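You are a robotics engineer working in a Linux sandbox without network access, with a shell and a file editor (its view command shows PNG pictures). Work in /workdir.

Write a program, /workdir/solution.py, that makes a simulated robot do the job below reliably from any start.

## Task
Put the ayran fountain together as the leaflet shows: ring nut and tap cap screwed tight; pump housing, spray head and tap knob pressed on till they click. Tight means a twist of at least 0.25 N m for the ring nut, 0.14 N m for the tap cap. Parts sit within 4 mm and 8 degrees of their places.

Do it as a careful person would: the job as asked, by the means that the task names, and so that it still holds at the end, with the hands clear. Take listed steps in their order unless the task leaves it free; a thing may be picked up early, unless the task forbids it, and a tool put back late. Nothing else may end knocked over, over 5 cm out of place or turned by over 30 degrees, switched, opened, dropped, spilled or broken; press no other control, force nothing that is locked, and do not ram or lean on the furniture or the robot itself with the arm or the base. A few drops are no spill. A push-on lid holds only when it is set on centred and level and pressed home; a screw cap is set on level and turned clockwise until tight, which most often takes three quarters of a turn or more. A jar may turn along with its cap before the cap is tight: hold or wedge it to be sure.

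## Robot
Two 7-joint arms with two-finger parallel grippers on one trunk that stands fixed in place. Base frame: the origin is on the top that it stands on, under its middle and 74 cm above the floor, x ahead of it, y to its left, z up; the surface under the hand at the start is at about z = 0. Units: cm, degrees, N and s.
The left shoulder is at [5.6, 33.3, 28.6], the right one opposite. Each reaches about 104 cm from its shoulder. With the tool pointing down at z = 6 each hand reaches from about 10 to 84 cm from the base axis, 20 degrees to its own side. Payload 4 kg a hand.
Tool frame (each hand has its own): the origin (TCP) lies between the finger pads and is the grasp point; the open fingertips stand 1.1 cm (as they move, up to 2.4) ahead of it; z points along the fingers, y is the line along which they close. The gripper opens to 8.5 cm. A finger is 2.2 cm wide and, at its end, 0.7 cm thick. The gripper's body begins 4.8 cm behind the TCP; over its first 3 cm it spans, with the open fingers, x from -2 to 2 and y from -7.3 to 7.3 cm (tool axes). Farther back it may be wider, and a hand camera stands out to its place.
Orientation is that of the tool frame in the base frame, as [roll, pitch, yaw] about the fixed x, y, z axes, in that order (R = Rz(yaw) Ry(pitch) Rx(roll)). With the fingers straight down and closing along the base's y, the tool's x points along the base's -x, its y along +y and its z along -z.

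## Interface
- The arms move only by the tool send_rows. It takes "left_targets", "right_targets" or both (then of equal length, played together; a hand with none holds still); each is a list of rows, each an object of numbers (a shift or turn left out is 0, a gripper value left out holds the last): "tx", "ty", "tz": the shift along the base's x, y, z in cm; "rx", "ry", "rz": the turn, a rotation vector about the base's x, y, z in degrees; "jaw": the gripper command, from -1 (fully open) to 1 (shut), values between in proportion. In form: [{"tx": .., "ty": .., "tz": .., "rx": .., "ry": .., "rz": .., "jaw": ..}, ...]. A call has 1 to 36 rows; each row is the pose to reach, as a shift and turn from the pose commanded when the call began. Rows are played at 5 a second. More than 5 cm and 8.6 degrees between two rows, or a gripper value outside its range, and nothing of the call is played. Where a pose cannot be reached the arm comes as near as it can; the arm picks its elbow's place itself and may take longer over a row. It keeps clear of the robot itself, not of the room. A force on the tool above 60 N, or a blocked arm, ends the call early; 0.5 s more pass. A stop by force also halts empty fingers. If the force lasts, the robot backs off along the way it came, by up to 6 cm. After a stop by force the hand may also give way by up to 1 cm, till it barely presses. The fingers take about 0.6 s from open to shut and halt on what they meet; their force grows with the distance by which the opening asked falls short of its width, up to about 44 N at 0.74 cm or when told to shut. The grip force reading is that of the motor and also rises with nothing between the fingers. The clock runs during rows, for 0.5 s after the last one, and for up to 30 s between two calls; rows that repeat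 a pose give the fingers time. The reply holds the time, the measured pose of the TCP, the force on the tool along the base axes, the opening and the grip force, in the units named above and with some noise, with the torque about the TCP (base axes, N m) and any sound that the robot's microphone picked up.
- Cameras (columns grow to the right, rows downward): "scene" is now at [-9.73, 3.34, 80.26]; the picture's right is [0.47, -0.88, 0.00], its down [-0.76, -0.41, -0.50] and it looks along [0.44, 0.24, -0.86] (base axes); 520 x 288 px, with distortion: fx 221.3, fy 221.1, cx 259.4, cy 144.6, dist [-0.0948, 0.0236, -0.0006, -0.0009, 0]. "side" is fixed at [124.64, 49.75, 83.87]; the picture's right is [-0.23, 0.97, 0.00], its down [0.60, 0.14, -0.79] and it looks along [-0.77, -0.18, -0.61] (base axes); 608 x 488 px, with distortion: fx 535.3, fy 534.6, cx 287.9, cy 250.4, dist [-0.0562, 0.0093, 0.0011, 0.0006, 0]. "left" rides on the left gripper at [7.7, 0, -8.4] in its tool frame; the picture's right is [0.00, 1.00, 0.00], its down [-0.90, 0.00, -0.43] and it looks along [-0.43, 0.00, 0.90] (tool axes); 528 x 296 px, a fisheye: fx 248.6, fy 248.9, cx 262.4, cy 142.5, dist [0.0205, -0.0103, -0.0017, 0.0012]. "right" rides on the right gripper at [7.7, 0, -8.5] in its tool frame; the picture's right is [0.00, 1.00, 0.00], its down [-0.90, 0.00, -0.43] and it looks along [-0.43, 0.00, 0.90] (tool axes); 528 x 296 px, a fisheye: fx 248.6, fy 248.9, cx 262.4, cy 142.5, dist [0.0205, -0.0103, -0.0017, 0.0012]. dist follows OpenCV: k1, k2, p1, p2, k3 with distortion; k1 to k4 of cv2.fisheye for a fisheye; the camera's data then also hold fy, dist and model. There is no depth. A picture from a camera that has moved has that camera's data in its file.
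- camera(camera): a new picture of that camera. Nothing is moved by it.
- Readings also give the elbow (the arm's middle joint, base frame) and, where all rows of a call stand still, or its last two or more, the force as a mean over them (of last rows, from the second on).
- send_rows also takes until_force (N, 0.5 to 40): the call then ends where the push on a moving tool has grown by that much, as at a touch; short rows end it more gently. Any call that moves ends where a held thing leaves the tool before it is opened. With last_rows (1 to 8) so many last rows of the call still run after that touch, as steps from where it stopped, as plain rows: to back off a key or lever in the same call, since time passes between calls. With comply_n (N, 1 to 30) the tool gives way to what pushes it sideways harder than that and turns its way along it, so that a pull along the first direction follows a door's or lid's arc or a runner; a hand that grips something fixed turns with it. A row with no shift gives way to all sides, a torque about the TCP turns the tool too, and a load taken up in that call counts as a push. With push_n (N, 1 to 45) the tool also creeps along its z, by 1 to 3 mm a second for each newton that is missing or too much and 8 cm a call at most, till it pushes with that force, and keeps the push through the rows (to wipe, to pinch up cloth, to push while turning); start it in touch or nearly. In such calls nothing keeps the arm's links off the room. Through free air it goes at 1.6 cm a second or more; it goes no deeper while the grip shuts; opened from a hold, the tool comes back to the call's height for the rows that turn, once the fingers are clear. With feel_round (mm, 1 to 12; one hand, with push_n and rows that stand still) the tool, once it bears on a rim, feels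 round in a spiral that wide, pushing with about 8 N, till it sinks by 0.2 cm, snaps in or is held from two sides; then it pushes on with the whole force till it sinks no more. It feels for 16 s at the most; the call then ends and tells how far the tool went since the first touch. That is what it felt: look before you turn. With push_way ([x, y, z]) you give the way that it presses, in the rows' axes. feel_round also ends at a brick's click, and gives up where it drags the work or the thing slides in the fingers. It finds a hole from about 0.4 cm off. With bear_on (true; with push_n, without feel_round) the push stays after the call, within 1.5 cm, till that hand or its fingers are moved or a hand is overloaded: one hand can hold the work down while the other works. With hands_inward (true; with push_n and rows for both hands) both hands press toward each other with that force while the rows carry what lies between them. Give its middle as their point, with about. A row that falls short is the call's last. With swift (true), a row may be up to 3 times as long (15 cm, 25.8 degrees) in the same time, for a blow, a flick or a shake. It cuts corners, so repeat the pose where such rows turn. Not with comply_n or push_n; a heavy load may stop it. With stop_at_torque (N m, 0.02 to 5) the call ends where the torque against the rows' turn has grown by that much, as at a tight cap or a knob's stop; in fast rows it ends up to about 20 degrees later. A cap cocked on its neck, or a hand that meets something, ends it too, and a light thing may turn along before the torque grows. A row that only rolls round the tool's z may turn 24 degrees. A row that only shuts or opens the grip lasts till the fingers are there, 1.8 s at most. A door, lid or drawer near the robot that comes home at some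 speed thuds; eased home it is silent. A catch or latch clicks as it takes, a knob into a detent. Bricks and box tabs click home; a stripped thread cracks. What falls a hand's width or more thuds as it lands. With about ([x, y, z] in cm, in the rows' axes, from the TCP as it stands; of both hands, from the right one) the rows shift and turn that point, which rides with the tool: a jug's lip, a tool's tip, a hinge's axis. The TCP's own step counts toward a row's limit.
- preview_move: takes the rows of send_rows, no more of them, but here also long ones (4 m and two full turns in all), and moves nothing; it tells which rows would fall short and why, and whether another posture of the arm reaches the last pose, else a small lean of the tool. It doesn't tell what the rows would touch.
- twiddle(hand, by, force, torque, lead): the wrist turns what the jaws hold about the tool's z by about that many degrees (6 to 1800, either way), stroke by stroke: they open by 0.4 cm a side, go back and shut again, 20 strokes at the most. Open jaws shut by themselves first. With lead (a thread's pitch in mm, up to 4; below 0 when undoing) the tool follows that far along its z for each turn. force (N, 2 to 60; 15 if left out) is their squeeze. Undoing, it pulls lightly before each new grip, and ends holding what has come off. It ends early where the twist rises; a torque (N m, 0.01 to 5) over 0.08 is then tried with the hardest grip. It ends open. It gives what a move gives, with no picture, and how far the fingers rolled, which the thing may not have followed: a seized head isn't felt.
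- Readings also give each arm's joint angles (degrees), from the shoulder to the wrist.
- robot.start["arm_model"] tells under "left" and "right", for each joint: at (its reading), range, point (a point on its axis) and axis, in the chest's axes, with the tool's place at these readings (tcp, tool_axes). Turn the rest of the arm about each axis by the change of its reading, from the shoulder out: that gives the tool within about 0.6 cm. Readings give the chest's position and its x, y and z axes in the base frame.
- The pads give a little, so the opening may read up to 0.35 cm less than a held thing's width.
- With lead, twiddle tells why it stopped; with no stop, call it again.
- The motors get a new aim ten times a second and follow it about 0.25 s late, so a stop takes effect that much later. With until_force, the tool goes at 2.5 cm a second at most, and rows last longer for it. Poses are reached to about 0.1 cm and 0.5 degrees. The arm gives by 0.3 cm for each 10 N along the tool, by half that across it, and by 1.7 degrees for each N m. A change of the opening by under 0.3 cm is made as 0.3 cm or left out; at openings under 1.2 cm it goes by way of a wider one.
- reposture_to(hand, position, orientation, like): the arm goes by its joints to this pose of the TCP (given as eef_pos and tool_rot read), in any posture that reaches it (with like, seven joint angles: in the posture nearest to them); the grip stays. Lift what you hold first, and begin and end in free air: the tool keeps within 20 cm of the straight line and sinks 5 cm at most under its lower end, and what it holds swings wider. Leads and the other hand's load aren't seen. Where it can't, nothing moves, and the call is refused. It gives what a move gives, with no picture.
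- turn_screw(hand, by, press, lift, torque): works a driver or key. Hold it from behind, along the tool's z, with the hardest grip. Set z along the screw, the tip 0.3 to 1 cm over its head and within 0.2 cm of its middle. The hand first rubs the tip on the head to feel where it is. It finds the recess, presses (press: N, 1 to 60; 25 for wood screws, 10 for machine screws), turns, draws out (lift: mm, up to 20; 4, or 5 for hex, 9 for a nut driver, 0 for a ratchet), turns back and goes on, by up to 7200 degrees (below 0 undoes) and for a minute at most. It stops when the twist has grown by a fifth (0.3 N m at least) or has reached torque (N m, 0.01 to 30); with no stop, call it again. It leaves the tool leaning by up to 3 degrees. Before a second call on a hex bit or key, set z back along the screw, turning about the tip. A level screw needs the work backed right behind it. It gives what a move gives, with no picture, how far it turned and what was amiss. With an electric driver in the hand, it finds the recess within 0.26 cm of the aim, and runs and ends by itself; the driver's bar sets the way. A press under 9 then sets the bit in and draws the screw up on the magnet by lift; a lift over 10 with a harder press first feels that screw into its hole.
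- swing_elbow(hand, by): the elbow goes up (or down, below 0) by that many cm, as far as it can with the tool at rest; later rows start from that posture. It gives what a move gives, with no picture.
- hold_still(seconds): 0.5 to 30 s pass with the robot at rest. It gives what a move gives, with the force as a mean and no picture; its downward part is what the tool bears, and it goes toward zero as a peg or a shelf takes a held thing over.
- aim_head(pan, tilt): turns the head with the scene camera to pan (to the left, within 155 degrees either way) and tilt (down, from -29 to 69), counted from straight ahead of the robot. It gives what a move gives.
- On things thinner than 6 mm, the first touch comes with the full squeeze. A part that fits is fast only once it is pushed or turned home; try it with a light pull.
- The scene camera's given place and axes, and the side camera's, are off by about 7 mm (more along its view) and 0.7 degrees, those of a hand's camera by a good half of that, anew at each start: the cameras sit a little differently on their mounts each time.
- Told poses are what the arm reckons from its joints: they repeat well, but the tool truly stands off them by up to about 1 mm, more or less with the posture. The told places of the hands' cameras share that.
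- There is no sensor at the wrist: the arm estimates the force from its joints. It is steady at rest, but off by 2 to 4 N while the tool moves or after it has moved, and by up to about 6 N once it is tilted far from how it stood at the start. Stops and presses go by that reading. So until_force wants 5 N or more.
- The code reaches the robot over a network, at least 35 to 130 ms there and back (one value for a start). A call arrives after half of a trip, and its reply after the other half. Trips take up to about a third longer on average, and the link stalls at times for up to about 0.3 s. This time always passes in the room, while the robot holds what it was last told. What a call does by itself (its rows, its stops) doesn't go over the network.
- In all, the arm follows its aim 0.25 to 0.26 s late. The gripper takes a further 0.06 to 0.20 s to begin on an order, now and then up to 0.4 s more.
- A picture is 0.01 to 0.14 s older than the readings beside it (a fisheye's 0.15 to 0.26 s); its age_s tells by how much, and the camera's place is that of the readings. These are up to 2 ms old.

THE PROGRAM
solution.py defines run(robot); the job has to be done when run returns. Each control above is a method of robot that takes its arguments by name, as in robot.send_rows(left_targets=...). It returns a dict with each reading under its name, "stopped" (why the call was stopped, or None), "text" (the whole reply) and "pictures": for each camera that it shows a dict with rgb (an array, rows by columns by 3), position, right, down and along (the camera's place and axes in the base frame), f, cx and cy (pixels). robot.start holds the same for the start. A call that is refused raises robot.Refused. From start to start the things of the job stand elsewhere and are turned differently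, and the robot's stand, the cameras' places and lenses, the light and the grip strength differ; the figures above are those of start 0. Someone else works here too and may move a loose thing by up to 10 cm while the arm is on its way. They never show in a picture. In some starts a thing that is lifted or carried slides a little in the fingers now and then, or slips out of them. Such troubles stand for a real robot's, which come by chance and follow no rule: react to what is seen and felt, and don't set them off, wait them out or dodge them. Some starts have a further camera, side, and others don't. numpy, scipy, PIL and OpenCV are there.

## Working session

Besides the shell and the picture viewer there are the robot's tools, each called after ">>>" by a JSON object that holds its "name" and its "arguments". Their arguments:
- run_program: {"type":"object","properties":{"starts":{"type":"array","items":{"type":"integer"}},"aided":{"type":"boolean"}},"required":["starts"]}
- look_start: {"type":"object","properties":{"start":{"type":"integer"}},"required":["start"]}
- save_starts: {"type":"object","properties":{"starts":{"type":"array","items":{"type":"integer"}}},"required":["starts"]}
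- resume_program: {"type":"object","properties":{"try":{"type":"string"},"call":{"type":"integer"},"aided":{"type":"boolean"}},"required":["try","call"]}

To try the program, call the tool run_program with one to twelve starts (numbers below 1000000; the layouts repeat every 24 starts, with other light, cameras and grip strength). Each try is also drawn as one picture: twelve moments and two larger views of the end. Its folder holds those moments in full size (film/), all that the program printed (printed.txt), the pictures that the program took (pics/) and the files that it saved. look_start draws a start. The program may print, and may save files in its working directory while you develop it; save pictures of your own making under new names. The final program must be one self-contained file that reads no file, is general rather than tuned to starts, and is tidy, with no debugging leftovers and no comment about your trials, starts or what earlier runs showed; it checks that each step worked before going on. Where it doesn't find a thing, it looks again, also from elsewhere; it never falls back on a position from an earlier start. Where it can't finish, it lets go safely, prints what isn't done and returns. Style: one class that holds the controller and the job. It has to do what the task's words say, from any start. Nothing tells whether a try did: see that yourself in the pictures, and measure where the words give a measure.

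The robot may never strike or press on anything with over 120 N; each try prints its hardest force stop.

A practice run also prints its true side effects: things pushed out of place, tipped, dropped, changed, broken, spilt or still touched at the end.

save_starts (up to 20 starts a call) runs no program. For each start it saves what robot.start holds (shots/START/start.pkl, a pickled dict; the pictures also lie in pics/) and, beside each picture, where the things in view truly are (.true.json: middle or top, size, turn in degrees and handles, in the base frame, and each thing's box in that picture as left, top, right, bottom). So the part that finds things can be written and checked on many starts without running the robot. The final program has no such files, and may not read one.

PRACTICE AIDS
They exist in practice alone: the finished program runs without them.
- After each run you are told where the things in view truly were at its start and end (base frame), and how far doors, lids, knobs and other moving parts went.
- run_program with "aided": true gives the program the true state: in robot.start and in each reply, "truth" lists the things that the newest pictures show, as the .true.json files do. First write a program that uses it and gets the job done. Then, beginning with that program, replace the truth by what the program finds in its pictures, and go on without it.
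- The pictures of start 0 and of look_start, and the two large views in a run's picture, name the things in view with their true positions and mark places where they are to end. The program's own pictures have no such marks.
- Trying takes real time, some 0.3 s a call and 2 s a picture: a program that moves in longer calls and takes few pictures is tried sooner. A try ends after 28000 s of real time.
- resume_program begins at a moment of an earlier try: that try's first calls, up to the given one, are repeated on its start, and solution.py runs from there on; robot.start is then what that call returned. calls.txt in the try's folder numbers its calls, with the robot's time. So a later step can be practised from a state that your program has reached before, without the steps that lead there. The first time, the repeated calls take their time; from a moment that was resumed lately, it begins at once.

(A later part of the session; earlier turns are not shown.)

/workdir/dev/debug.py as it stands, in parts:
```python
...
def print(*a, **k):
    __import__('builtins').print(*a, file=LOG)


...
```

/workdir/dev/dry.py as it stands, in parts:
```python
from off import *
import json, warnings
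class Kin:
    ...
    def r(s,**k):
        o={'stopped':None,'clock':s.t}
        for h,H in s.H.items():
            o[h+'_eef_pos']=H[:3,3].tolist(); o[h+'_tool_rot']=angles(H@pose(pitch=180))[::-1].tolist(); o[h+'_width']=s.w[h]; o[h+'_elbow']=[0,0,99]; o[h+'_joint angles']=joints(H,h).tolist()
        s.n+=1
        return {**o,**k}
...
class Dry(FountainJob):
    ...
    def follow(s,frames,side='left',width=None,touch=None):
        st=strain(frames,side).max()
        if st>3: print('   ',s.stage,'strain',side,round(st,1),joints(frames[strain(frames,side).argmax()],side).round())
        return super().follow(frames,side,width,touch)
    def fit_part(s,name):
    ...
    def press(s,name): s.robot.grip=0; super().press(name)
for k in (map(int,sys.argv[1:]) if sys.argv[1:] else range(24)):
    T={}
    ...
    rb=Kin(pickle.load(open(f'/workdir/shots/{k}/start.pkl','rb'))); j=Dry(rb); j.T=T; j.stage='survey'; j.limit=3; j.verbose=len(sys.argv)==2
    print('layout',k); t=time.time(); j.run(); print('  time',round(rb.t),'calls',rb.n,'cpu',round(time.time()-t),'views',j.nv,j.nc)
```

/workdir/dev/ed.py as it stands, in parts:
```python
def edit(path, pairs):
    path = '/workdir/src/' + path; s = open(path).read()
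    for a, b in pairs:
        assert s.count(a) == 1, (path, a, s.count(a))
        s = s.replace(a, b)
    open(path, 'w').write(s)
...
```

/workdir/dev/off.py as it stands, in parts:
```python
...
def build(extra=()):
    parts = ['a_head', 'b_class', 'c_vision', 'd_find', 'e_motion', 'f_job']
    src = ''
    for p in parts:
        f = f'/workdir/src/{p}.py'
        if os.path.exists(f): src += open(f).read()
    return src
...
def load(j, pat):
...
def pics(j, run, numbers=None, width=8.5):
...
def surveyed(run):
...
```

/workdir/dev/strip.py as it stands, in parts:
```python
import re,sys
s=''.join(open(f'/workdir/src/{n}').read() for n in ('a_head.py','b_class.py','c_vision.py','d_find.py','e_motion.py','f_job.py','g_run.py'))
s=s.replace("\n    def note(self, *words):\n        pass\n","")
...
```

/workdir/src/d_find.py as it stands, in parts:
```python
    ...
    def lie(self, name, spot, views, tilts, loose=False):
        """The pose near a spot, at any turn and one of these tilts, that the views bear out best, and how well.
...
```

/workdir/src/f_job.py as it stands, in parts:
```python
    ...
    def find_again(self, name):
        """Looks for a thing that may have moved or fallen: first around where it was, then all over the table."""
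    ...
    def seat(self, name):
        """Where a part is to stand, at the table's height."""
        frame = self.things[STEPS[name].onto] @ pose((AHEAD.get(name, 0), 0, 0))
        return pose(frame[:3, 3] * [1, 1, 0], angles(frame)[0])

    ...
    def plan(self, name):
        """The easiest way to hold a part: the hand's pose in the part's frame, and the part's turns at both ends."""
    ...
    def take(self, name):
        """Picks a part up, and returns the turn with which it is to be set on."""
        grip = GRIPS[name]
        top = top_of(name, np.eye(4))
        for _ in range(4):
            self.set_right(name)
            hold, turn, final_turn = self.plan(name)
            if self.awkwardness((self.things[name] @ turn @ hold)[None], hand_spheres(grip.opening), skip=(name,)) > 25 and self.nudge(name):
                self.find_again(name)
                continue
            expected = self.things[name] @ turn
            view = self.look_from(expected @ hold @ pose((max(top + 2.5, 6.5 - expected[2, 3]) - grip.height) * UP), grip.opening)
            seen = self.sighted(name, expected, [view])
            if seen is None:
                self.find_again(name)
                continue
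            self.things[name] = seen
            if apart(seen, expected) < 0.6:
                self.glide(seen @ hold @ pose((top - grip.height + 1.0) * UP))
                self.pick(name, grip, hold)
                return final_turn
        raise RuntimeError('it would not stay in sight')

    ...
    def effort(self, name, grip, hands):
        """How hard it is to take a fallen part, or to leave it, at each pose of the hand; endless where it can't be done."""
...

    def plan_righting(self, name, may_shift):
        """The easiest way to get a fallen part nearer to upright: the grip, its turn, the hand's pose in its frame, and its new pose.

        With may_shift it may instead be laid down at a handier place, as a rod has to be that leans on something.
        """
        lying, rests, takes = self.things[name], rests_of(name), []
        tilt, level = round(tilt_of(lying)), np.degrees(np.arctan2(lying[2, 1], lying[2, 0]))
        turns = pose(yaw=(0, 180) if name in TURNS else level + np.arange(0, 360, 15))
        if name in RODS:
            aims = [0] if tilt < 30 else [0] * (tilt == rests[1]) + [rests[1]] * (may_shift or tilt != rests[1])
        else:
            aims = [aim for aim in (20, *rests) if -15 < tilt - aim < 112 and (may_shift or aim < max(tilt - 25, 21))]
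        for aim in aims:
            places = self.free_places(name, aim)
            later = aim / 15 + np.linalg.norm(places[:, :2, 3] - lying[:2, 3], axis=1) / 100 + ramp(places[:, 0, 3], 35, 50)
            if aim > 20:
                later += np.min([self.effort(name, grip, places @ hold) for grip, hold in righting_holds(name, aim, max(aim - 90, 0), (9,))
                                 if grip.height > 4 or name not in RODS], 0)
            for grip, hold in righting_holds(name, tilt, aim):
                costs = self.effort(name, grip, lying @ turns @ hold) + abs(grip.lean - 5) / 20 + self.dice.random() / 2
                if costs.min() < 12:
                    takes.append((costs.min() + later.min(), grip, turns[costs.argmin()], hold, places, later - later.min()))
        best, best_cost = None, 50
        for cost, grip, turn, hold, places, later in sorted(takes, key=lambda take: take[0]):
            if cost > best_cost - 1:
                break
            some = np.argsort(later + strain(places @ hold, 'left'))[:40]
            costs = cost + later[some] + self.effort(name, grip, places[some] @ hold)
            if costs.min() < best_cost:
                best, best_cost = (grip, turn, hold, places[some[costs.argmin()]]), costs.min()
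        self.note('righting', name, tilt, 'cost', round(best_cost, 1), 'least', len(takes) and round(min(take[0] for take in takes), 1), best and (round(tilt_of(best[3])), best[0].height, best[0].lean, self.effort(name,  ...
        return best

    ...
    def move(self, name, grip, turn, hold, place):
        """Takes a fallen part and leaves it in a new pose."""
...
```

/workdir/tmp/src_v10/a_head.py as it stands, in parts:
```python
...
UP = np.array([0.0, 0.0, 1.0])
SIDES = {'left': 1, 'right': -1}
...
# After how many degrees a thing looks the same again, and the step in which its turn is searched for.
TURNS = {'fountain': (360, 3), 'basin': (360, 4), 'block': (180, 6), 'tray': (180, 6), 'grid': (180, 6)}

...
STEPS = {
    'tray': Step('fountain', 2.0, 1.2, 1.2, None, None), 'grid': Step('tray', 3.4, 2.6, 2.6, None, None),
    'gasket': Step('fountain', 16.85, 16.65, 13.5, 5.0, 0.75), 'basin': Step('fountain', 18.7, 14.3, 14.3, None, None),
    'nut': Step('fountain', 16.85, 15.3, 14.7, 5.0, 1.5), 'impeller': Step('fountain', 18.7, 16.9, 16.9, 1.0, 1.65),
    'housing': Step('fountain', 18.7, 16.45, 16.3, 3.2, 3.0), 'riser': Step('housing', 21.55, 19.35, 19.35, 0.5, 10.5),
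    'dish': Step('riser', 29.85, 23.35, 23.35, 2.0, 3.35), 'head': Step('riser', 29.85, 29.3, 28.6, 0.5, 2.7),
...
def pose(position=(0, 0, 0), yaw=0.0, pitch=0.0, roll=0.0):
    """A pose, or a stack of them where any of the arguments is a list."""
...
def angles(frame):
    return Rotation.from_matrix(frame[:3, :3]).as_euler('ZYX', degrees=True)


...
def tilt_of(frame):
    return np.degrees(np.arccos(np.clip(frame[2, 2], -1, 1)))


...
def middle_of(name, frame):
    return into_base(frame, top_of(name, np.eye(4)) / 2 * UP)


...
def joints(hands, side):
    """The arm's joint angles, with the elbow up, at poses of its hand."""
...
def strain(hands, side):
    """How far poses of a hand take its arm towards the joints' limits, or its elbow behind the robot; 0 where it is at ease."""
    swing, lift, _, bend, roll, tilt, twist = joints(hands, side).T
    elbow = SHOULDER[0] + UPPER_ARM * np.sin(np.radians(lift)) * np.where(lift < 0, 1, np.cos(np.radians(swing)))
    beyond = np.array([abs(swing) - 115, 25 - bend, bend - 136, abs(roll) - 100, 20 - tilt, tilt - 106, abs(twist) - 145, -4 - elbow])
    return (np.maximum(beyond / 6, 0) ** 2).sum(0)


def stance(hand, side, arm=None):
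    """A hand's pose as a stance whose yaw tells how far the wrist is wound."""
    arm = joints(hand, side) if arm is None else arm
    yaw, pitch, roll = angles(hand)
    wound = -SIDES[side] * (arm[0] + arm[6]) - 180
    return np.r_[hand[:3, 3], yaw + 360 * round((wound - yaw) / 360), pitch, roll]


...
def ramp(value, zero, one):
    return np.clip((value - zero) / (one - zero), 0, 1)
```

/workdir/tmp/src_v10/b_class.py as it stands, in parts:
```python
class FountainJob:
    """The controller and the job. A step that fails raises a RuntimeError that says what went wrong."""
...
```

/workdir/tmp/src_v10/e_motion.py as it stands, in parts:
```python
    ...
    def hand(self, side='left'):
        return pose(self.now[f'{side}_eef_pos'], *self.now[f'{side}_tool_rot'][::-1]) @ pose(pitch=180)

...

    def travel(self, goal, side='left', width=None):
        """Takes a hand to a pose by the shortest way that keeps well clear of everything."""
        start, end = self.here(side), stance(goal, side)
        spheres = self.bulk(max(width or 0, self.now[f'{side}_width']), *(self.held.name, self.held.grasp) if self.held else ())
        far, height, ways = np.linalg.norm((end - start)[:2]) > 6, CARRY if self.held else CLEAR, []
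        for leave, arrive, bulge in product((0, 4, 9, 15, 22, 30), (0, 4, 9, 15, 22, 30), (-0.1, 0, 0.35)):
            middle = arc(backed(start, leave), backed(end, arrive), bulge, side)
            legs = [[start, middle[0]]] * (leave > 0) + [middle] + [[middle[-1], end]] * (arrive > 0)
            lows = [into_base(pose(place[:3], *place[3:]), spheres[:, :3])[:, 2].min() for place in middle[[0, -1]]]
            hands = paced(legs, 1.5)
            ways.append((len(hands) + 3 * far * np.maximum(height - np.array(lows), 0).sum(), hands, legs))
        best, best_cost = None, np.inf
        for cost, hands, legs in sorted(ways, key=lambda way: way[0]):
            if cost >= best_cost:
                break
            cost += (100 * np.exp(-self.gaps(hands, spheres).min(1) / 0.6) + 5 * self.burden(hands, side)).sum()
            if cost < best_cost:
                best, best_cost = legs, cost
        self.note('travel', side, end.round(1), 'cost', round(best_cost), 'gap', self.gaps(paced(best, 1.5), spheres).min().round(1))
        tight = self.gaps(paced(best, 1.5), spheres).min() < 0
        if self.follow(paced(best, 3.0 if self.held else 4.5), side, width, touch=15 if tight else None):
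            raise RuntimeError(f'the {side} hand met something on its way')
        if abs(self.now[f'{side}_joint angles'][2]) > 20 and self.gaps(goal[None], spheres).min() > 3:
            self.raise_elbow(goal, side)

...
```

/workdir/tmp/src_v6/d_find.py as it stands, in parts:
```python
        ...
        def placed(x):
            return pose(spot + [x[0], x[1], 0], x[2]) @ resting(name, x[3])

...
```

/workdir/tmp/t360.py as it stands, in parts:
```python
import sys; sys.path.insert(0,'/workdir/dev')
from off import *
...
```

```bash
cd /workdir && cat > tmp/h366.py <<'E'
import sys; sys.path.insert(0,'/workdir/dev')
from off import *
j,high=surveyed('063_start366')
for n in ('tray','grid','gasket','basin','nut','impeller'):
    j.things[n]=j.seat(n)@pose(STEPS[n].home*UP); j.placed.append(n)
V=pics(j,'063_start366',(297,299,301))
spot=np.array([*np.mean([v.hand[:2,3] for v in V],0),0]); print(spot)
F,s=j.lie('housing',spot*0+[25,41.5,0],V,{0,90,180,*range(20,180,20)},True); print(F[:3,3].round(1),tilt_of(F),s)
j.things['housing']=F
pickle.dump((j.things,j.placed,j.homes,j.hindmost),open('/workdir/tmp/h366.pkl','wb'))
E
OMP_NUM_THREADS=1 python tmp/h366.py; cat > tmp/h366b.py <<'E'
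import sys; sys.path.insert(0,'/workdir/dev')
from off import *
src=open('/workdir/dev/dry.py').read().split('for k in (map')[0].replace('from off import *',''); exec(src)
class D(Dry):
    def note(s,what,*w):
        if what in('travel','righting'): print('  ',what,*w)
    def follow(s,frames,side='left',width=None,touch=None):
        if s.held:
            P=np.array([middle_of(s.held.name,f@s.held.grasp) for f in frames]); print('      carried',len(frames),P[np.linspace(0,len(P)-1,min(len(P),6)).astype(int)].round().astype(int).tolist())
        return FountainJob.follow(s,frames,side,width,touch)
    def grips(s,*a): return True
for seed in range(3):
    rb=Kin(pickle.load(open('/workdir/shots/6/start.pkl','rb'))); j=D(rb); j.stage='housing'
    j.things,j.placed,j.homes,j.hindmost=pickle.load(open('/workdir/tmp/h366.pkl','rb')); j.dice=np.random.default_rng(seed)
    j.travel(pose((25,41,20),-90))
    for _ in range(3):
        if tilt_of(j.things['housing'])<1: break
        j.move('housing',*j.plan_righting('housing',True))
    print()
E
OMP_NUM_THREADS=1 python tmp/h366b.py
```

```text
[26.89393483 41.38741808  0.        ]
[25.6 40.9  4. ] 122.54362995101123 0.8238211190673571
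   travel left [ 25.  41.  20. -90.   0.   0.] cost 19 gap 6.5
   righting housing 123 cost 2.3 least 1.4 (20, 1.5, 5, array([0.]), array([ 24.,  42.,   4., -20., -44., -36.]), array([  28.,  -23.,    3., -330.,   57.,   -0.]))
   travel left [ 22.2  46.8   7.4 -20.4 -43.9 -35.8] cost 34 gap 4.6
      carried 4 [[24, 42, 3], [24, 42, 4], [24, 42, 5], [24, 42, 6]]
      carried 3 [[23, 43, 7], [23, 44, 8], [22, 46, 9]]
   travel left [  29.7  -22.2    7.6 -330.    56.5    0. ] cost 114 gap 6.8
      carried 63 [[21, 47, 10], [16, 59, 10], [48, 61, 10], [69, 29, 10], [60, -5, 10], [29, -23, 8]]
      carried 2 [[27, -24, 7], [26, -24, 6]]
      carried 18 [[26, -24, 6], [26, -24, 6], [26, -24, 5], [26, -24, 4], [26, -24, 4], [26, -24, 3]]
   righting housing 20 cost 0.0 least 0.0 (0, 1.5, 5, array([0.]), array([  26.,  -24.,    3., -273.,    4.,  -17.]), array([  26.,  -24.,    3., -240.,   15.,    0.]))
   travel left [  24.6  -23.3    9.1 -273.     4.5  -17.3] cost 51 gap 2.5
      carried 6 [[26, -24, 4], [27, -24, 4], [27, -24, 4], [27, -24, 4], [27, -24, 4], [27, -24, 4]]
      carried 4 [[27, -24, 5], [27, -24, 6], [27, -24, 7], [27, -24, 7]]
      carried 3 [[27, -23, 9], [27, -23, 11], [27, -23, 12]]
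   travel left [  25.8  -23.2    8.5 -240.    15.    -0. ] cost 5 gap 4.6
      carried 5 [[26, -23, 11], [26, -23, 11], [26, -23, 10], [26, -23, 9], [26, -23, 9]]
      carried 2 [[26, -24, 7], [26, -24, 6]]
      carried 18 [[26, -24, 5], [26, -24, 5], [26, -24, 4], [26, -24, 4], [26, -24, 3], [26, -24, 2]]

   travel left [ 25.  41.  20. -90.   0.   0.] cost 19 gap 6.5
   righting housing 123 cost 2.6 least 1.7 (20, 1.5, 9, array([0.]), array([ 24.,  42.,   4., -24., -41., -34.]), array([  28.,  -23.,    3., -330.,   61.,   -0.]))
   travel left [ 22.6  46.7   7.7 -23.5 -40.6 -33.7] cost 30 gap 4.6
      carried 4 [[24, 42, 3], [24, 42, 4], [24, 42, 5], [24, 42, 6]]
      carried 3 [[23, 43, 7], [23, 44, 8], [22, 46, 9]]
   travel left [  29.8  -22.1    7.4 -330.    60.5    0. ] cost 114 gap 6.5
      carried 61 [[21, 45, 9], [21, 62, 10], [55, 56, 10], [70, 24, 11], [57, -9, 12], [29, -23, 8]]
      carried 2 [[27, -23, 7], [26, -24, 6]]
      carried 18 [[26, -24, 6], [26, -24, 6], [26, -24, 5], [26, -24, 4], [26, -24, 4], [26, -24, 3]]
   righting housing 20 cost 0.1 least 0.1 (0, 4.4, 5, array([0.]), array([  25.,  -24.,    6., -273.,    4.,  -17.]), array([  26.,  -24.,    6., -240.,   15.,    0.]))
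   travel left [  23.6  -23.8   12.2 -273.     4.5  -17.3] cost 55 gap 2.6
      carried 9 [[26, -24, 3], [26, -24, 4], [27, -24, 4], [27, -24, 4], [27, -24, 4], [27, -24, 4]]
      carried 4 [[27, -24, 5], [27, -24, 6], [27, -24, 7], [27, -24, 7]]
      carried 3 [[27, -23, 9], [27, -23, 11], [27, -23, 12]]
   travel left [  25.8  -23.1   11.8 -240.    15.     0. ] cost 5 gap 5.4
      carried 5 [[26, -23, 11], [26, -23, 11], [26, -23, 10], [26, -23, 9], [26, -23, 9]]
      carried 2 [[26, -24, 7], [26, -24, 6]]
      carried 18 [[26, -24, 5], [26, -24, 5], [26, -24, 4], [26, -24, 4], [26, -24, 3], [26, -24, 2]]

   travel left [ 25.  41.  20. -90.   0.   0.] cost 19 gap 6.5
   righting housing 123 cost 2.6 least 1.7 (20, 1.5, 5, array([0.]), array([ 24.,  42.,   4., -20., -44., -36.]), array([  28.,  -23.,    3., -330.,   57.,   -0.]))
   travel left [ 22.2  46.8   7.4 -20.4 -43.9 -35.8] cost 34 gap 4.6
      carried 4 [[24, 42, 3], [24, 42, 4], [24, 42, 5], [24, 42, 6]]
      carried 3 [[23, 43, 7], [23, 44, 8], [22, 46, 9]]
   travel left [  29.7  -22.2    7.6 -330.    56.5    0. ] cost 114 gap 6.8
      carried 63 [[21, 47, 10], [16, 59, 10], [48, 61, 10], [69, 29, 10], [60, -5, 10], [29, -23, 8]]
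      carried 2 [[27, -24, 7], [26, -24, 6]]
      carried 18 [[26, -24, 6], [26, -24, 6], [26, -24, 5], [26, -24, 4], [26, -24, 4], [26, -24, 3]]
   righting housing 20 cost 0.2 least 0.2 (0, 4.4, 5, array([0.2]), array([  26.,  -25.,    7., -181.,   12.,  -10.]), array([  26.,  -24.,    6., -240.,   -5.,    0.]))
   travel left [  24.2  -25.7   12.3 -180.7   12.3  -10.1] cost 80 gap 1.4
      carried 9 [[26, -24, 3], [26, -24, 4], [27, -24, 4], [27, -24, 4], [27, -24, 4], [27, -24, 4]]
      carried 4 [[27, -24, 5], [27, -24, 6], [27, -24, 7], [27, -24, 7]]
      carried 3 [[27, -24, 9], [27, -24, 11], [27, -24, 12]]
   travel left [  26.6  -24.5   11.9 -240.    -5.    -0. ] cost 8 gap 8.4
      carried 8 [[27, -24, 12], [27, -24, 11], [27, -25, 11], [26, -25, 10], [26, -25, 10], [26, -24, 9]]
      carried 2 [[26, -24, 7], [26, -24, 6]]
      carried 18 [[26, -24, 5], [26, -24, 5], [26, -24, 4], [26, -24, 4], [26, -24, 3], [26, -24, 2]]
```

```bash
cd /workdir && cp -r src tmp/src_v11 && cp solution.py tmp/solution_063.py && python - <<'E'
import sys; sys.path.insert(0,'dev')
from ed import edit
edit('a_head.py',[
("TURNS = {'fountain': (360, 3), 'basin': (360, 4),","TURNS = {'fountain': (360, 1.5), 'basin': (360, 1.5),"),
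('''def stance(hand, side, arm=None):
    """A hand's pose as a stance whose yaw tells how far the wrist is wound."""
    arm = joints(hand, side) if arm is None else arm
    yaw, pitch, roll = angles(hand)
    wound = -SIDES[side] * (arm[0] + arm[6]) - 180
    return np.r_[hand[:3, 3], yaw + 360 * round((wound - yaw) / 360), pitch, roll]
''','''def winding(arm, side):
    """About what yaw these joint angles give a hand, counted on through whole turns."""
    return -SIDES[side] * (arm[..., 0] + arm[..., 6]) - 180


def stance(hand, side, arm=None):
    """A hand's pose as a stance whose yaw tells how far the wrist is wound."""
    yaw, pitch, roll = angles(hand)
    wound = winding(joints(hand, side) if arm is None else np.array(arm), side)
    return np.r_[hand[:3, 3], yaw + 360 * round((wound - yaw) / 360), pitch, roll]
'''),
])
edit('e_motion.py',[
('''    def travel(self, goal, side='left', width=None):
        """Takes a hand to a pose by the shortest way that keeps well clear of everything."""
''','''    def brink(self, frames):
        """How near poses are to the table's edges, which may lie just beyond the things that stood on it; 0 well inside."""
        (x, y), low, high = frames[:, :2, 3].T, self.homes.min(0), self.homes.max(0)
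        return (np.maximum([x - high[0] + 10, y - high[1] + 5, low[1] - y], 0) ** 2).sum(0) / 100

    def travel(self, goal, side='left', width=None):
        """Takes a hand to a pose by the shortest way that keeps well clear of everything, and its load over the table."""
'''),
("(0, 4, 9, 15, 22, 30), (-0.1, 0, 0.35)):","(0, 4, 9, 15, 22, 30), (-0.1, 0, 0.35) + (-0.2,) * bool(self.held)):"),
('''            ways.append((len(hands) + 3 * far * np.maximum(height - np.array(lows), 0).sum(), hands, legs))
''','''            risk = 2 * self.brink(hands @ self.held.grasp).sum() if self.held else 0
            ways.append((len(hands) + risk + 3 * far * np.maximum(height - np.array(lows), 0).sum(), hands, legs))
'''),
])
edit('f_job.py',[
("np.linalg.norm(places[:, :2, 3] - lying[:2, 3], axis=1) / 100 + ramp(places[:, 0, 3], 35, 50)","np.linalg.norm(places[:, :2, 3] - lying[:2, 3], axis=1) / 15 + self.brink(places)"),
('''            some = np.argsort(later + strain(places @ hold, 'left'))[:40]
''','''            wound = [winding(joints(frames @ hold, 'left'), 'left') for frames in (lying @ turn, places)]
            later = later + abs(wound[1] - wound[0]) / 80
            some = np.argsort(later + strain(places @ hold, 'left'))[:40]
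'''),
('''            self.find_again(name)
        raise RuntimeError('it would not stay upright')
''','''            self.find_again(name)
            if plan and name in TURNS and self.things[name][:3, 2] @ plan[-1][:3, 2] < -0.9:  # on end, its two faces look alike
                middle = middle_of(name, self.things[name])
                self.things[name] = pose(middle, 180) @ pose(-middle) @ self.things[name]
        raise RuntimeError('it would not stay upright')
'''),
])
E
OMP_NUM_THREADS=1 python tmp/h366b.py 2>&1 | grep -v "carried [1-9] \|carried 18"
```

```text
   travel left [ 25.  41.  20. -90.   0.   0.] cost 19 gap 6.5
   righting housing 123 cost 5.6 least 1.6 (20, 1.5, 0, array([2.8]), array([  24.,   42.,    4., -196.,   48.,   39.]), array([  23.,   41.,    3., -240.,  -51.,    0.]))
   travel left [  21.8   47.     6.9 -196.1   47.9   38.9] cost 49 gap 4.5
   travel left [  24.    38.8    7.9 -240.   -51.5    0. ] cost 26 gap 4.2
      carried 21 [[21, 47, 9], [26, 46, 10], [28, 43, 10], [27, 41, 10], [26, 39, 11], [23, 40, 8]]
   righting housing 20 cost 1.3 least 0.6 (0, 4.4, -10, array([0.]), array([ 21.,  43.,   6., -78., -39.,   7.]), array([  22.,   42.,    6., -120.,  -20.,    0.]))
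   travel left [ 20.   46.9  10.8 -78.3 -39.2   6.6] cost 55 gap 3.2
      carried 10 [[22, 42, 3], [22, 42, 4], [22, 42, 4], [22, 42, 4], [22, 42, 4], [22, 41, 4]]
   travel left [  22.9   43.2   11.6 -120.   -20.     0. ] cost 6 gap 7.4

   travel left [ 25.  41.  20. -90.   0.   0.] cost 19 gap 6.5
   righting housing 123 cost 6.1 least 1.9 (20, 1.5, 0, array([2.8]), array([  24.,   42.,    4., -196.,   48.,   39.]), array([  23.,   41.,    3., -240.,  -51.,    0.]))
   travel left [  21.8   47.     6.9 -196.1   47.9   38.9] cost 49 gap 4.5
   travel left [  24.    38.8    7.9 -240.   -51.5    0. ] cost 26 gap 4.2
      carried 21 [[21, 47, 9], [26, 46, 10], [28, 43, 10], [27, 41, 10], [26, 39, 11], [23, 40, 8]]
   righting housing 20 cost 1.4 least 0.3 (0, 4.4, 0, array([0.3]), array([  22.,   43.,    6., -125.,  -19.,   18.]), array([  22.,   50.,    6., -150.,  -10.,    0.]))
   travel left [  21.2   45.7   11.8 -124.7  -19.4   18.3] cost 51 gap 3.2
      carried 10 [[22, 42, 3], [22, 42, 4], [22, 42, 4], [22, 42, 4], [22, 42, 4], [22, 41, 4]]
   travel left [  22.3   50.3   11.8 -150.   -10.    -0. ] cost 9 gap 9.0

   travel left [ 25.  41.  20. -90.   0.   0.] cost 19 gap 6.5
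   righting housing 123 cost 5.6 least 1.9 (20, 1.5, 0, array([2.8]), array([  24.,   42.,    4., -196.,   48.,   39.]), array([  23.,   41.,    3., -240.,  -51.,    0.]))
   travel left [  21.8   47.     6.9 -196.1   47.9   38.9] cost 49 gap 4.5
   travel left [  24.    38.8    7.9 -240.   -51.5    0. ] cost 26 gap 4.2
      carried 21 [[21, 47, 9], [26, 46, 10], [28, 43, 10], [27, 41, 10], [26, 39, 11], [23, 40, 8]]
   righting housing 20 cost 1.0 least 0.7 (0, 1.5, -10, array([0.]), array([ 22.,  42.,   3., -96., -37.,  12.]), array([  22.,   42.,    3., -120.,  -20.,    0.]))
   travel left [ 21.3  45.9   7.9 -96.  -36.9  12.3] cost 58 gap 3.0
   travel left [  22.9   43.1    8.4 -120.   -20.     0. ] cost 4 gap 7.5
```

```bash
cd /workdir && cat > tmp/byaw.py <<'E'
import sys; sys.path.insert(0,'/workdir/dev')
from off import *
import itertools
rng=np.random.default_rng(1)
j,high=surveyed('063_start368')
G=[(203,206,211),(203,206),(206,211),(254,256,262),(304,306,311),(353,355,361),(402,404,409),(450,452,458),(499,501,506),(213,218),(150,155,158)]
for step in map(float,sys.argv[1:]):
    TURNS['basin']=(360,step); out=[]; t=time.time()
    for ns in G:
        V=pics(j,'063_start368',ns)
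        for k in range(2):
            F,s=j.lie('basin',np.array([32.73,-4.54,0])+[*rng.normal(0,0.3,2),0],V,(0,)); out.append((round(float(angles(F)[0]),1),round(float(s),2)))
    print(step,round((time.time()-t)/len(out),1),'s',out)
E
(OMP_NUM_THREADS=1 python tmp/byaw.py 4 2 > tmp/t0.txt &  OMP_NUM_THREADS=1 python tmp/byaw.py 1.5 > tmp/t1.txt; wait); cat tmp/t0.txt tmp/t1.txt
```

```text
4.0 3.4 s [(66.8, 0.67), (66.8, 0.67), (-21.8, 0.7), (57.9, 0.75), (-21.8, 0.69), (-21.8, 0.69), (66.9, 0.68), (66.9, 0.68), (67.1, 0.66), (64.2, 0.66), (66.9, 0.66), (-21.8, 0.66), (-23.9, 0.84), (66.9, 0.67), (67.0, 0.67), (-23.9, 0.84), (-23.9, 0.83), (67.0, 0.67), (-24.0, 0.86), (-24.0, 0.86), (-23.8, 0.86), (-23.8, 0.86)]
2.0 5.7 s [(-23.9, 0.85), (-23.9, 0.85), (-23.9, 0.87), (-23.9, 0.87), (-23.9, 0.85), (-23.9, 0.85), (-23.9, 0.83), (-23.9, 0.83), (-23.9, 0.83), (-23.9, 0.83), (-23.9, 0.81), (-23.9, 0.81), (-23.9, 0.84), (-23.9, 0.84), (-23.9, 0.84), (-23.9, 0.84), (-23.9, 0.83), (-23.9, 0.83), (-24.0, 0.86), (-24.0, 0.86), (-23.8, 0.86), (-23.8, 0.86)]
1.5 7.7 s [(-23.9, 0.85), (-23.9, 0.85), (-23.9, 0.87), (-23.9, 0.87), (-23.9, 0.85), (-23.9, 0.85), (-23.9, 0.83), (-23.9, 0.83), (-23.9, 0.83), (-23.9, 0.83), (-23.9, 0.81), (-23.9, 0.81), (-23.9, 0.84), (-23.9, 0.84), (-23.9, 0.84), (-23.9, 0.84), (-23.9, 0.83), (-23.9, 0.83), (-24.0, 0.86), (-24.0, 0.86), (-23.8, 0.86), (-23.8, 0.86)]
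```

```bash
cd /workdir && sed -i "s/TURNS = {'fountain': (360, 1.5), 'basin': (360, 1.5),/TURNS = {'fountain': (360, 2), 'basin': (360, 1.5),/" src/a_head.py && (OMP_NUM_THREADS=1 python tmp/byaw.py 1.9 > tmp/t0.txt &  OMP_NUM_THREADS=1 python tmp/byaw.py 2.81 > tmp/t1.txt; wait); cat tmp/t0.txt tmp/t1.txt
python - <<'E'
s=open('/workdir/dev/dry.py').read()
s=s.replace("        return super().follow(frames,side,width,touch)","""        if s.held and len(s.held.goals)==1 and os.environ.get('PATHS'):
            P=(frames@s.held.grasp)[:,:3,3]; s.paths.setdefault(s.held.name,[]).extend(P)
        return super().follow(frames,side,width,touch)
    paths={}""")
s=s.replace("views',j.nv,j.nc)","""views',j.nv,j.nc)
    if j.paths: print('  ',' '.join(f"{n}:{len(P)}/{np.mean(np.array(P)[:,0])-j.homes[:,0].max():.0f}/{np.max(np.array(P)[:,0])-j.homes[:,0].max():.0f}/{np.max(np.array(P)[:,1])-j.homes[:,1].max():.0f}/z{np.max(np.array(P)[:,2]):.0f}" for n,P in j.paths.items())); j.paths.clear()""")
open('/workdir/dev/dry.py','w').write(s)
s=open('/workdir/dev/off.py').read()
s=s.replace("f = f'/workdir/src/{p}.py'","f = f'/workdir/{os.environ.get(\"SRC\", \"src\")}/{p}.py'")
open('/workdir/dev/off.py','w').write(s)
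E
cd dev && export OMP_NUM_THREADS=1 PATHS=1 && (SRC=tmp/src_v11 python dry.py 0 1 4 6 8 12 14 17 > ../tmp/dry_old.txt 2>&1 & python dry.py 0 1 4 6 8 12 14 17 > ../tmp/dry_new.txt 2>&1; wait); echo OLD; cat ../tmp/dry_old.txt | grep -v "plan imp\|put together"; echo NEW; cat ../tmp/dry_new.txt | grep -v "plan imp\|put together"
```

```text
1.9 6.9 s [(-23.9, 0.85), (-23.9, 0.85), (-23.9, 0.87), (-23.9, 0.87), (-23.9, 0.85), (-23.9, 0.85), (-23.9, 0.83), (-23.9, 0.83), (-23.9, 0.83), (-23.9, 0.83), (-23.9, 0.81), (-23.9, 0.81), (-23.9, 0.84), (-23.9, 0.84), (-23.9, 0.84), (-23.9, 0.84), (-23.9, 0.83), (-23.9, 0.83), (-24.0, 0.86), (-24.0, 0.86), (-23.8, 0.86), (-23.8, 0.86)]
2.81 5.4 s [(-23.9, 0.85), (-23.9, 0.85), (-23.9, 0.87), (-23.9, 0.87), (-23.9, 0.85), (-23.9, 0.85), (-23.9, 0.83), (-23.9, 0.83), (-23.9, 0.83), (-23.9, 0.83), (-23.9, 0.81), (-23.9, 0.81), (-23.9, 0.84), (-23.9, 0.84), (-23.9, 0.84), (-23.9, 0.84), (-23.9, 0.83), (-23.9, 0.83), (-24.0, 0.86), (-24.0, 0.86), (-23.8, 0.86), (-23.8, 0.86)]
OLD
layout 0
    housing travel left [  25.2   26.5   23.9 -195.     0.     0. ] cost 39 gap 0.7
  time 558 calls 257 cpu 17 views 8 6
   tray:46/-6/5/-29/z18 grid:43/-7/0/-17/z18 gasket:35/-21/-12/-34/z25 nut:46/-22/-16/-24/z25 impeller:50/-23/-18/-15/z27 housing:54/-20/-11/-7/z27 riser:45/-27/-23/-26/z26 dish:72/-27/-23/-15/z38 head:43/-23/-18/-8/z38 piston:50/-15/-12/-26/z25 cap:55/-8/0/-7/z28 knob:44/-12/-9/-0/z28
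layout 1
    housing travel left [  24.2   25.4   23.9 -210.     0.     0. ] cost 39 gap 0.7
  time 553 calls 253 cpu 11 views 8 6
   tray:44/-6/5/-34/z18 grid:41/-6/0/-21/z18 gasket:35/-20/-11/-38/z25 nut:47/-20/-11/-24/z25 impeller:49/-21/-14/-15/z27 housing:54/-19/-9/-7/z27 riser:45/-23/-19/-33/z26 dish:72/-25/-20/-18/z38 head:45/-21/-16/-5/z38 piston:48/-13/-11/-28/z25 cap:54/-8/-1/-9/z28 knob:44/-6/0/0/z28
layout 4
    housing travel left [  33.2   25.2   23.9 -195.     0.     0. ] cost 39 gap 0.7
  time 561 calls 259 cpu 11 views 8 6
   tray:45/2/18/-37/z18 grid:41/1/5/-23/z18 gasket:34/-15/-12/-34/z25 nut:46/-14/-10/-26/z25 impeller:49/-13/-8/-16/z27 housing:53/-13/-6/-8/z32 riser:55/-19/-16/-33/z26 dish:71/-17/-13/-20/z38 head:45/-17/-13/-5/z38 piston:53/-6/2/-33/z25 cap:53/-2/-2/-13/z28 knob:45/-6/-2/0/z28
layout 6
    handier [ 6  0 15] 14.8 4.0
    plan nut [13.8 11.1  7.4 16.8  5.5] [ 0. -8.  0.]
    housing travel left [  26.4    2.8   23.9 -240.     0.     0. ] cost 43 gap 0.7
  time 598 calls 288 cpu 13 views 8 6
   tray:37/1/5/-35/z18 grid:42/2/6/-18/z18 gasket:41/-14/-12/-32/z25 basin:6/-11/-9/-80/z0 nut:46/-13/-9/-22/z25 impeller:48/-15/-11/-12/z27 housing:53/-14/-8/-4/z27 riser:46/-21/-13/-42/z30 dish:74/-16/-15/-25/z37 head:41/-20/-13/-10/z34 piston:61/-12/-0/-36/z28 cap:55/1/3/-6/z28 knob:44/-1/3/0/z28
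layout 8
    housing travel left [  26.1   27.2   23.9 -195.     0.     0. ] cost 39 gap 0.7
  time 567 calls 267 cpu 11 views 8 6
   tray:38/-5/1/-34/z18 grid:42/-4/2/-19/z18 gasket:37/-18/-12/-35/z25 nut:46/-18/-11/-25/z25 impeller:51/-19/-13/-16/z27 housing:53/-19/-13/-9/z27 riser:54/-24/-22/-29/z26 dish:71/-23/-21/-20/z38 head:43/-22/-19/-9/z38 piston:50/-13/-8/-28/z24 cap:54/-6/0/-10/z28 knob:44/-9/-6/-0/z28
layout 12
    housing travel left [  26.2   29.5   23.9 -195.     0.     0. ] cost 39 gap 0.7
  time 554 calls 254 cpu 15 views 8 6
   tray:43/-4/8/-33/z18 grid:40/-5/0/-17/z18 gasket:39/-18/-11/-31/z25 nut:44/-19/-13/-23/z25 impeller:49/-18/-10/-13/z27 housing:53/-18/-10/-2/z27 riser:44/-23/-20/-24/z26 dish:71/-23/-19/-12/z38 head:43/-22/-19/-3/z38 piston:49/-12/-9/-25/z25 cap:53/-6/-1/-6/z28 knob:41/-6/-3/0/z28
layout 14
    housing travel left [  26.9   26.7   23.9 -195.     0.     0. ] cost 39 gap 0.7
  time 566 calls 261 cpu 19 views 8 6
   tray:44/-4/8/-37/z18 grid:40/-5/2/-23/z18 gasket:41/-20/-14/-38/z25 nut:45/-19/-11/-28/z25 impeller:50/-19/-12/-18/z27 housing:54/-18/-10/-7/z27 riser:53/-23/-20/-31/z26 dish:72/-23/-21/-21/z38 head:43/-22/-19/-9/z38 piston:48/-13/-9/-31/z25 cap:53/-6/0/-15/z28 knob:44/-9/-7/0/z28
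layout 17
    housing travel left [  34.1   24.8   23.9 -195.     0.     0. ] cost 39 gap 0.7
  time 558 calls 256 cpu 19 views 8 6
   tray:37/-2/1/-30/z18 grid:42/-1/3/-17/z18 gasket:36/-17/-14/-33/z25 nut:47/-16/-13/-22/z25 impeller:49/-16/-14/-15/z27 housing:53/-15/-9/-6/z32 riser:44/-21/-18/-33/z26 dish:72/-19/-18/-16/z38 head:45/-18/-14/-0/z38 piston:55/-10/-4/-28/z29 cap:54/-2/3/-9/z28 knob:42/-3/-2/-4/z28
NEW
layout 0
    housing travel left [  25.2   26.5   23.9 -195.     0.     0. ] cost 39 gap 0.7
  time 556 calls 257 cpu 21 views 8 6
   tray:38/-8/-1/-29/z18 grid:43/-8/-0/-17/z18 gasket:35/-21/-12/-34/z25 nut:46/-22/-16/-24/z25 impeller:50/-23/-18/-15/z27 housing:54/-21/-11/-7/z27 riser:45/-27/-23/-26/z26 dish:72/-27/-23/-15/z38 head:43/-23/-18/-8/z38 piston:50/-15/-12/-26/z25 cap:55/-9/0/-7/z28 knob:44/-13/-12/0/z28
layout 1
    housing travel left [  24.2   25.4   23.9 -210.     0.     0. ] cost 39 gap 0.7
  time 552 calls 253 cpu 12 views 8 6
   tray:37/-8/-1/-34/z18 grid:41/-7/-0/-21/z18 gasket:35/-20/-11/-38/z25 nut:47/-20/-11/-24/z25 impeller:50/-22/-16/-15/z27 housing:54/-19/-9/-7/z27 riser:45/-23/-19/-33/z26 dish:72/-25/-20/-18/z38 head:44/-22/-17/-5/z38 piston:48/-13/-11/-28/z25 cap:54/-9/-1/-9/z28 knob:44/-7/0/0/z28
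layout 4
    housing travel left [  33.2   25.2   23.9 -195.     0.     0. ] cost 39 gap 0.7
  time 558 calls 259 cpu 14 views 8 6
   tray:35/-1/2/-37/z18 grid:41/-1/2/-23/z18 gasket:34/-15/-12/-34/z25 nut:46/-14/-10/-26/z25 impeller:49/-13/-8/-16/z27 housing:53/-13/-8/-8/z27 riser:55/-19/-16/-33/z26 dish:71/-17/-13/-20/z38 head:43/-18/-16/-5/z34 piston:54/-9/-2/-34/z25 cap:53/-3/-2/-13/z28 knob:45/-7/-2/0/z28
layout 6
    handier [ 6  0 15] 14.8 4.0
    plan nut [13.8 11.1  7.4 16.8  5.5] [ 0. -8.  0.]
    housing travel left [  26.4    2.8   23.9 -240.     0.     0. ] cost 43 gap 0.7
  time 597 calls 288 cpu 13 views 8 6
   tray:36/1/4/-35/z18 grid:43/-0/4/-18/z18 gasket:41/-14/-12/-32/z25 basin:6/-11/-9/-80/z0 nut:46/-13/-9/-22/z25 impeller:48/-15/-13/-12/z27 housing:53/-15/-11/-4/z27 riser:46/-21/-13/-42/z30 dish:74/-16/-15/-25/z37 head:41/-20/-13/-10/z34 piston:57/-9/-0/-36/z33 cap:55/-0/0/-6/z28 knob:43/-2/0/0/z28
layout 8
    housing travel left [  26.1   27.2   23.9 -195.     0.     0. ] cost 39 gap 0.7
  time 565 calls 265 cpu 12 views 8 6
   tray:37/-5/1/-34/z18 grid:42/-5/1/-19/z18 gasket:37/-18/-12/-35/z25 nut:46/-18/-10/-24/z25 impeller:51/-19/-13/-16/z27 housing:53/-19/-13/-9/z27 riser:54/-24/-22/-29/z26 dish:71/-23/-21/-20/z38 head:43/-22/-19/-9/z38 piston:50/-13/-8/-28/z24 cap:54/-7/0/-10/z28 knob:44/-10/-9/0/z28
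layout 12
    housing travel left [  26.2   29.5   23.9 -195.     0.     0. ] cost 39 gap 0.7
  time 554 calls 256 cpu 12 views 8 6
   tray:34/-6/1/-33/z18 grid:40/-6/0/-17/z18 gasket:39/-18/-11/-31/z25 nut:44/-19/-13/-23/z25 impeller:49/-18/-10/-13/z27 housing:54/-19/-10/-2/z32 riser:44/-23/-20/-24/z26 dish:71/-23/-19/-12/z38 head:43/-22/-19/-3/z38 piston:49/-12/-9/-25/z25 cap:55/-8/-2/-6/z32 knob:42/-7/-3/0/z28
layout 14
    housing travel left [  26.9   26.7   23.9 -195.     0.     0. ] cost 39 gap 0.7
  time 564 calls 261 cpu 17 views 8 6
   tray:35/-6/-1/-37/z18 grid:41/-6/2/-23/z18 gasket:41/-20/-14/-38/z25 nut:45/-19/-11/-28/z25 impeller:49/-20/-13/-18/z27 housing:54/-18/-10/-7/z27 riser:53/-23/-20/-31/z26 dish:72/-23/-21/-21/z38 head:43/-22/-19/-9/z38 piston:48/-13/-9/-31/z25 cap:53/-8/-1/-15/z28 knob:44/-10/-9/0/z28
layout 17
    housing travel left [  34.1   24.8   23.9 -195.     0.     0. ] cost 39 gap 0.7
  time 558 calls 256 cpu 15 views 8 6
   tray:37/-2/1/-30/z18 grid:42/-2/1/-17/z18 gasket:36/-17/-14/-33/z25 nut:47/-16/-13/-22/z25 impeller:49/-16/-14/-15/z27 housing:53/-15/-9/-6/z32 riser:44/-21/-18/-33/z26 dish:72/-19/-18/-16/z38 head:45/-19/-18/0/z38 piston:52/-10/-4/-28/z25 cap:54/-3/0/-9/z28 knob:42/-4/-3/-4/z28
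```

```bash
cd /workdir && cat > dev/rights.py <<'E'
from off import *
src=open('/workdir/dev/dry.py').read().split('for k in (map')[0].replace('from off import *',''); exec(src)
class D(Dry):
    def note(s,what,*w):
        if what=='travel': s.gap=min(s.gap,w[-1])
    def follow(s,frames,side='left',width=None,touch=None):
        s.st=max(s.st,strain(frames,side).max())
        if s.held: s.P+=[middle_of(s.held.name,f@s.held.grasp) for f in frames]
        return FountainJob.follow(s,frames,side,width,touch)
    def grips(s,*a): return True
if not os.path.exists('/workdir/tmp/fallen.pkl'):
    cases=[]
    for f in sorted(glob.glob('/workdir/runs/0[45][0-9]*/p*.pkl')+glob.glob('/workdir/runs/06*/p*.pkl')):
        p=pickle.load(open(f,'rb')); h=p.get('held')
        if h and len(h)>2 and tilt_of(h[2])>1 and not any(c[0].split('/')[0]==f.split('/')[-2] and c[1]==h[0] and np.allclose(c[2],h[2]) for c in cases):
            cases.append(('/'.join(f.split('/')[-2:]),h[0],h[2],p['things'],p['placed'],p['homes']))
    pickle.dump(cases,open('/workdir/tmp/fallen.pkl','wb'))
cases=pickle.load(open('/workdir/tmp/fallen.pkl','rb'))
if len(sys.argv)<2: print(len(cases)); sys.exit()
for f,name,F,things,placed,homes in cases[::int(sys.argv[1])]:
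    rb=Kin(pickle.load(open('/workdir/shots/6/start.pkl','rb'))); j=D(rb); j.stage=name; j.gap=9; j.st=0; j.P=[]
    j.things,j.placed,j.homes={**things,name:F},placed,homes; j.hindmost=min(homes[:,0].min(),middle_of(name,F)[0]+2)
    rb.H['left']=pose((35,45,36),-180); j.now=rb.r(); out=[]
    for count in range(4):
        if tilt_of(j.things[name])<1: break
        plan=j.plan_righting(name,count<3)
        if not plan: out.append('NONE'); break
        g,turn,hold,place=plan
        out.append('%d>%d e%.1f/%.1f'%(tilt_of(j.things[name]),tilt_of(place),j.effort(name,g,(j.things[name]@turn@hold)[None])[0],j.effort(name,g,(place@hold)[None])[0]))
        j.move(name,*plan)
    P=np.array(j.P or [[0,0,0]])
    print(f[:12],name,'len %.0f'%np.linalg.norm(np.diff(P,axis=0),axis=1).sum(),'out %.0f/%.0f'%((P[:,0].max()-homes[:,0].max()),(P[:,1].max()-homes[:,1].max())),'z %.0f'%P[:,2].max(),'gap',j.gap,'st %.1f'%j.st,*out,flush=True)
E
cd dev && export OMP_NUM_THREADS=1 && python rights.py && (python dry.py 2 3 5 7 9 10 11 13 > ../tmp/d1.txt 2>&1 & python dry.py 15 16 18 19 20 21 22 23 > ../tmp/d2.txt 2>&1; wait); cat ../tmp/d1.txt ../tmp/d2.txt | grep -v "plan imp\|  time\|gap 0.7" | tr '\n' ';' | sed 's/layout/\nlayout/g'
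```

```text
71

layout 2;The fountain is put together.;
layout 3;The fountain is put together.;
layout 5;The fountain is put together.;
layout 7;The fountain is put together.;
layout 9;The fountain is put together.;
layout 10;The fountain is put together.;
layout 11;    handier [3 3 0] 4.3 2.9;The fountain is put together.;
layout 13;The fountain is put together.;
layout 15;The fountain is put together.;
layout 16;The fountain is put together.;
layout 18;The fountain is put together.;
layout 19;The fountain is put together.;
layout 20;The fountain is put together.;
layout 21;The fountain is put together.;
layout 22;The fountain is put together.;
layout 23;The fountain is put together.;
```

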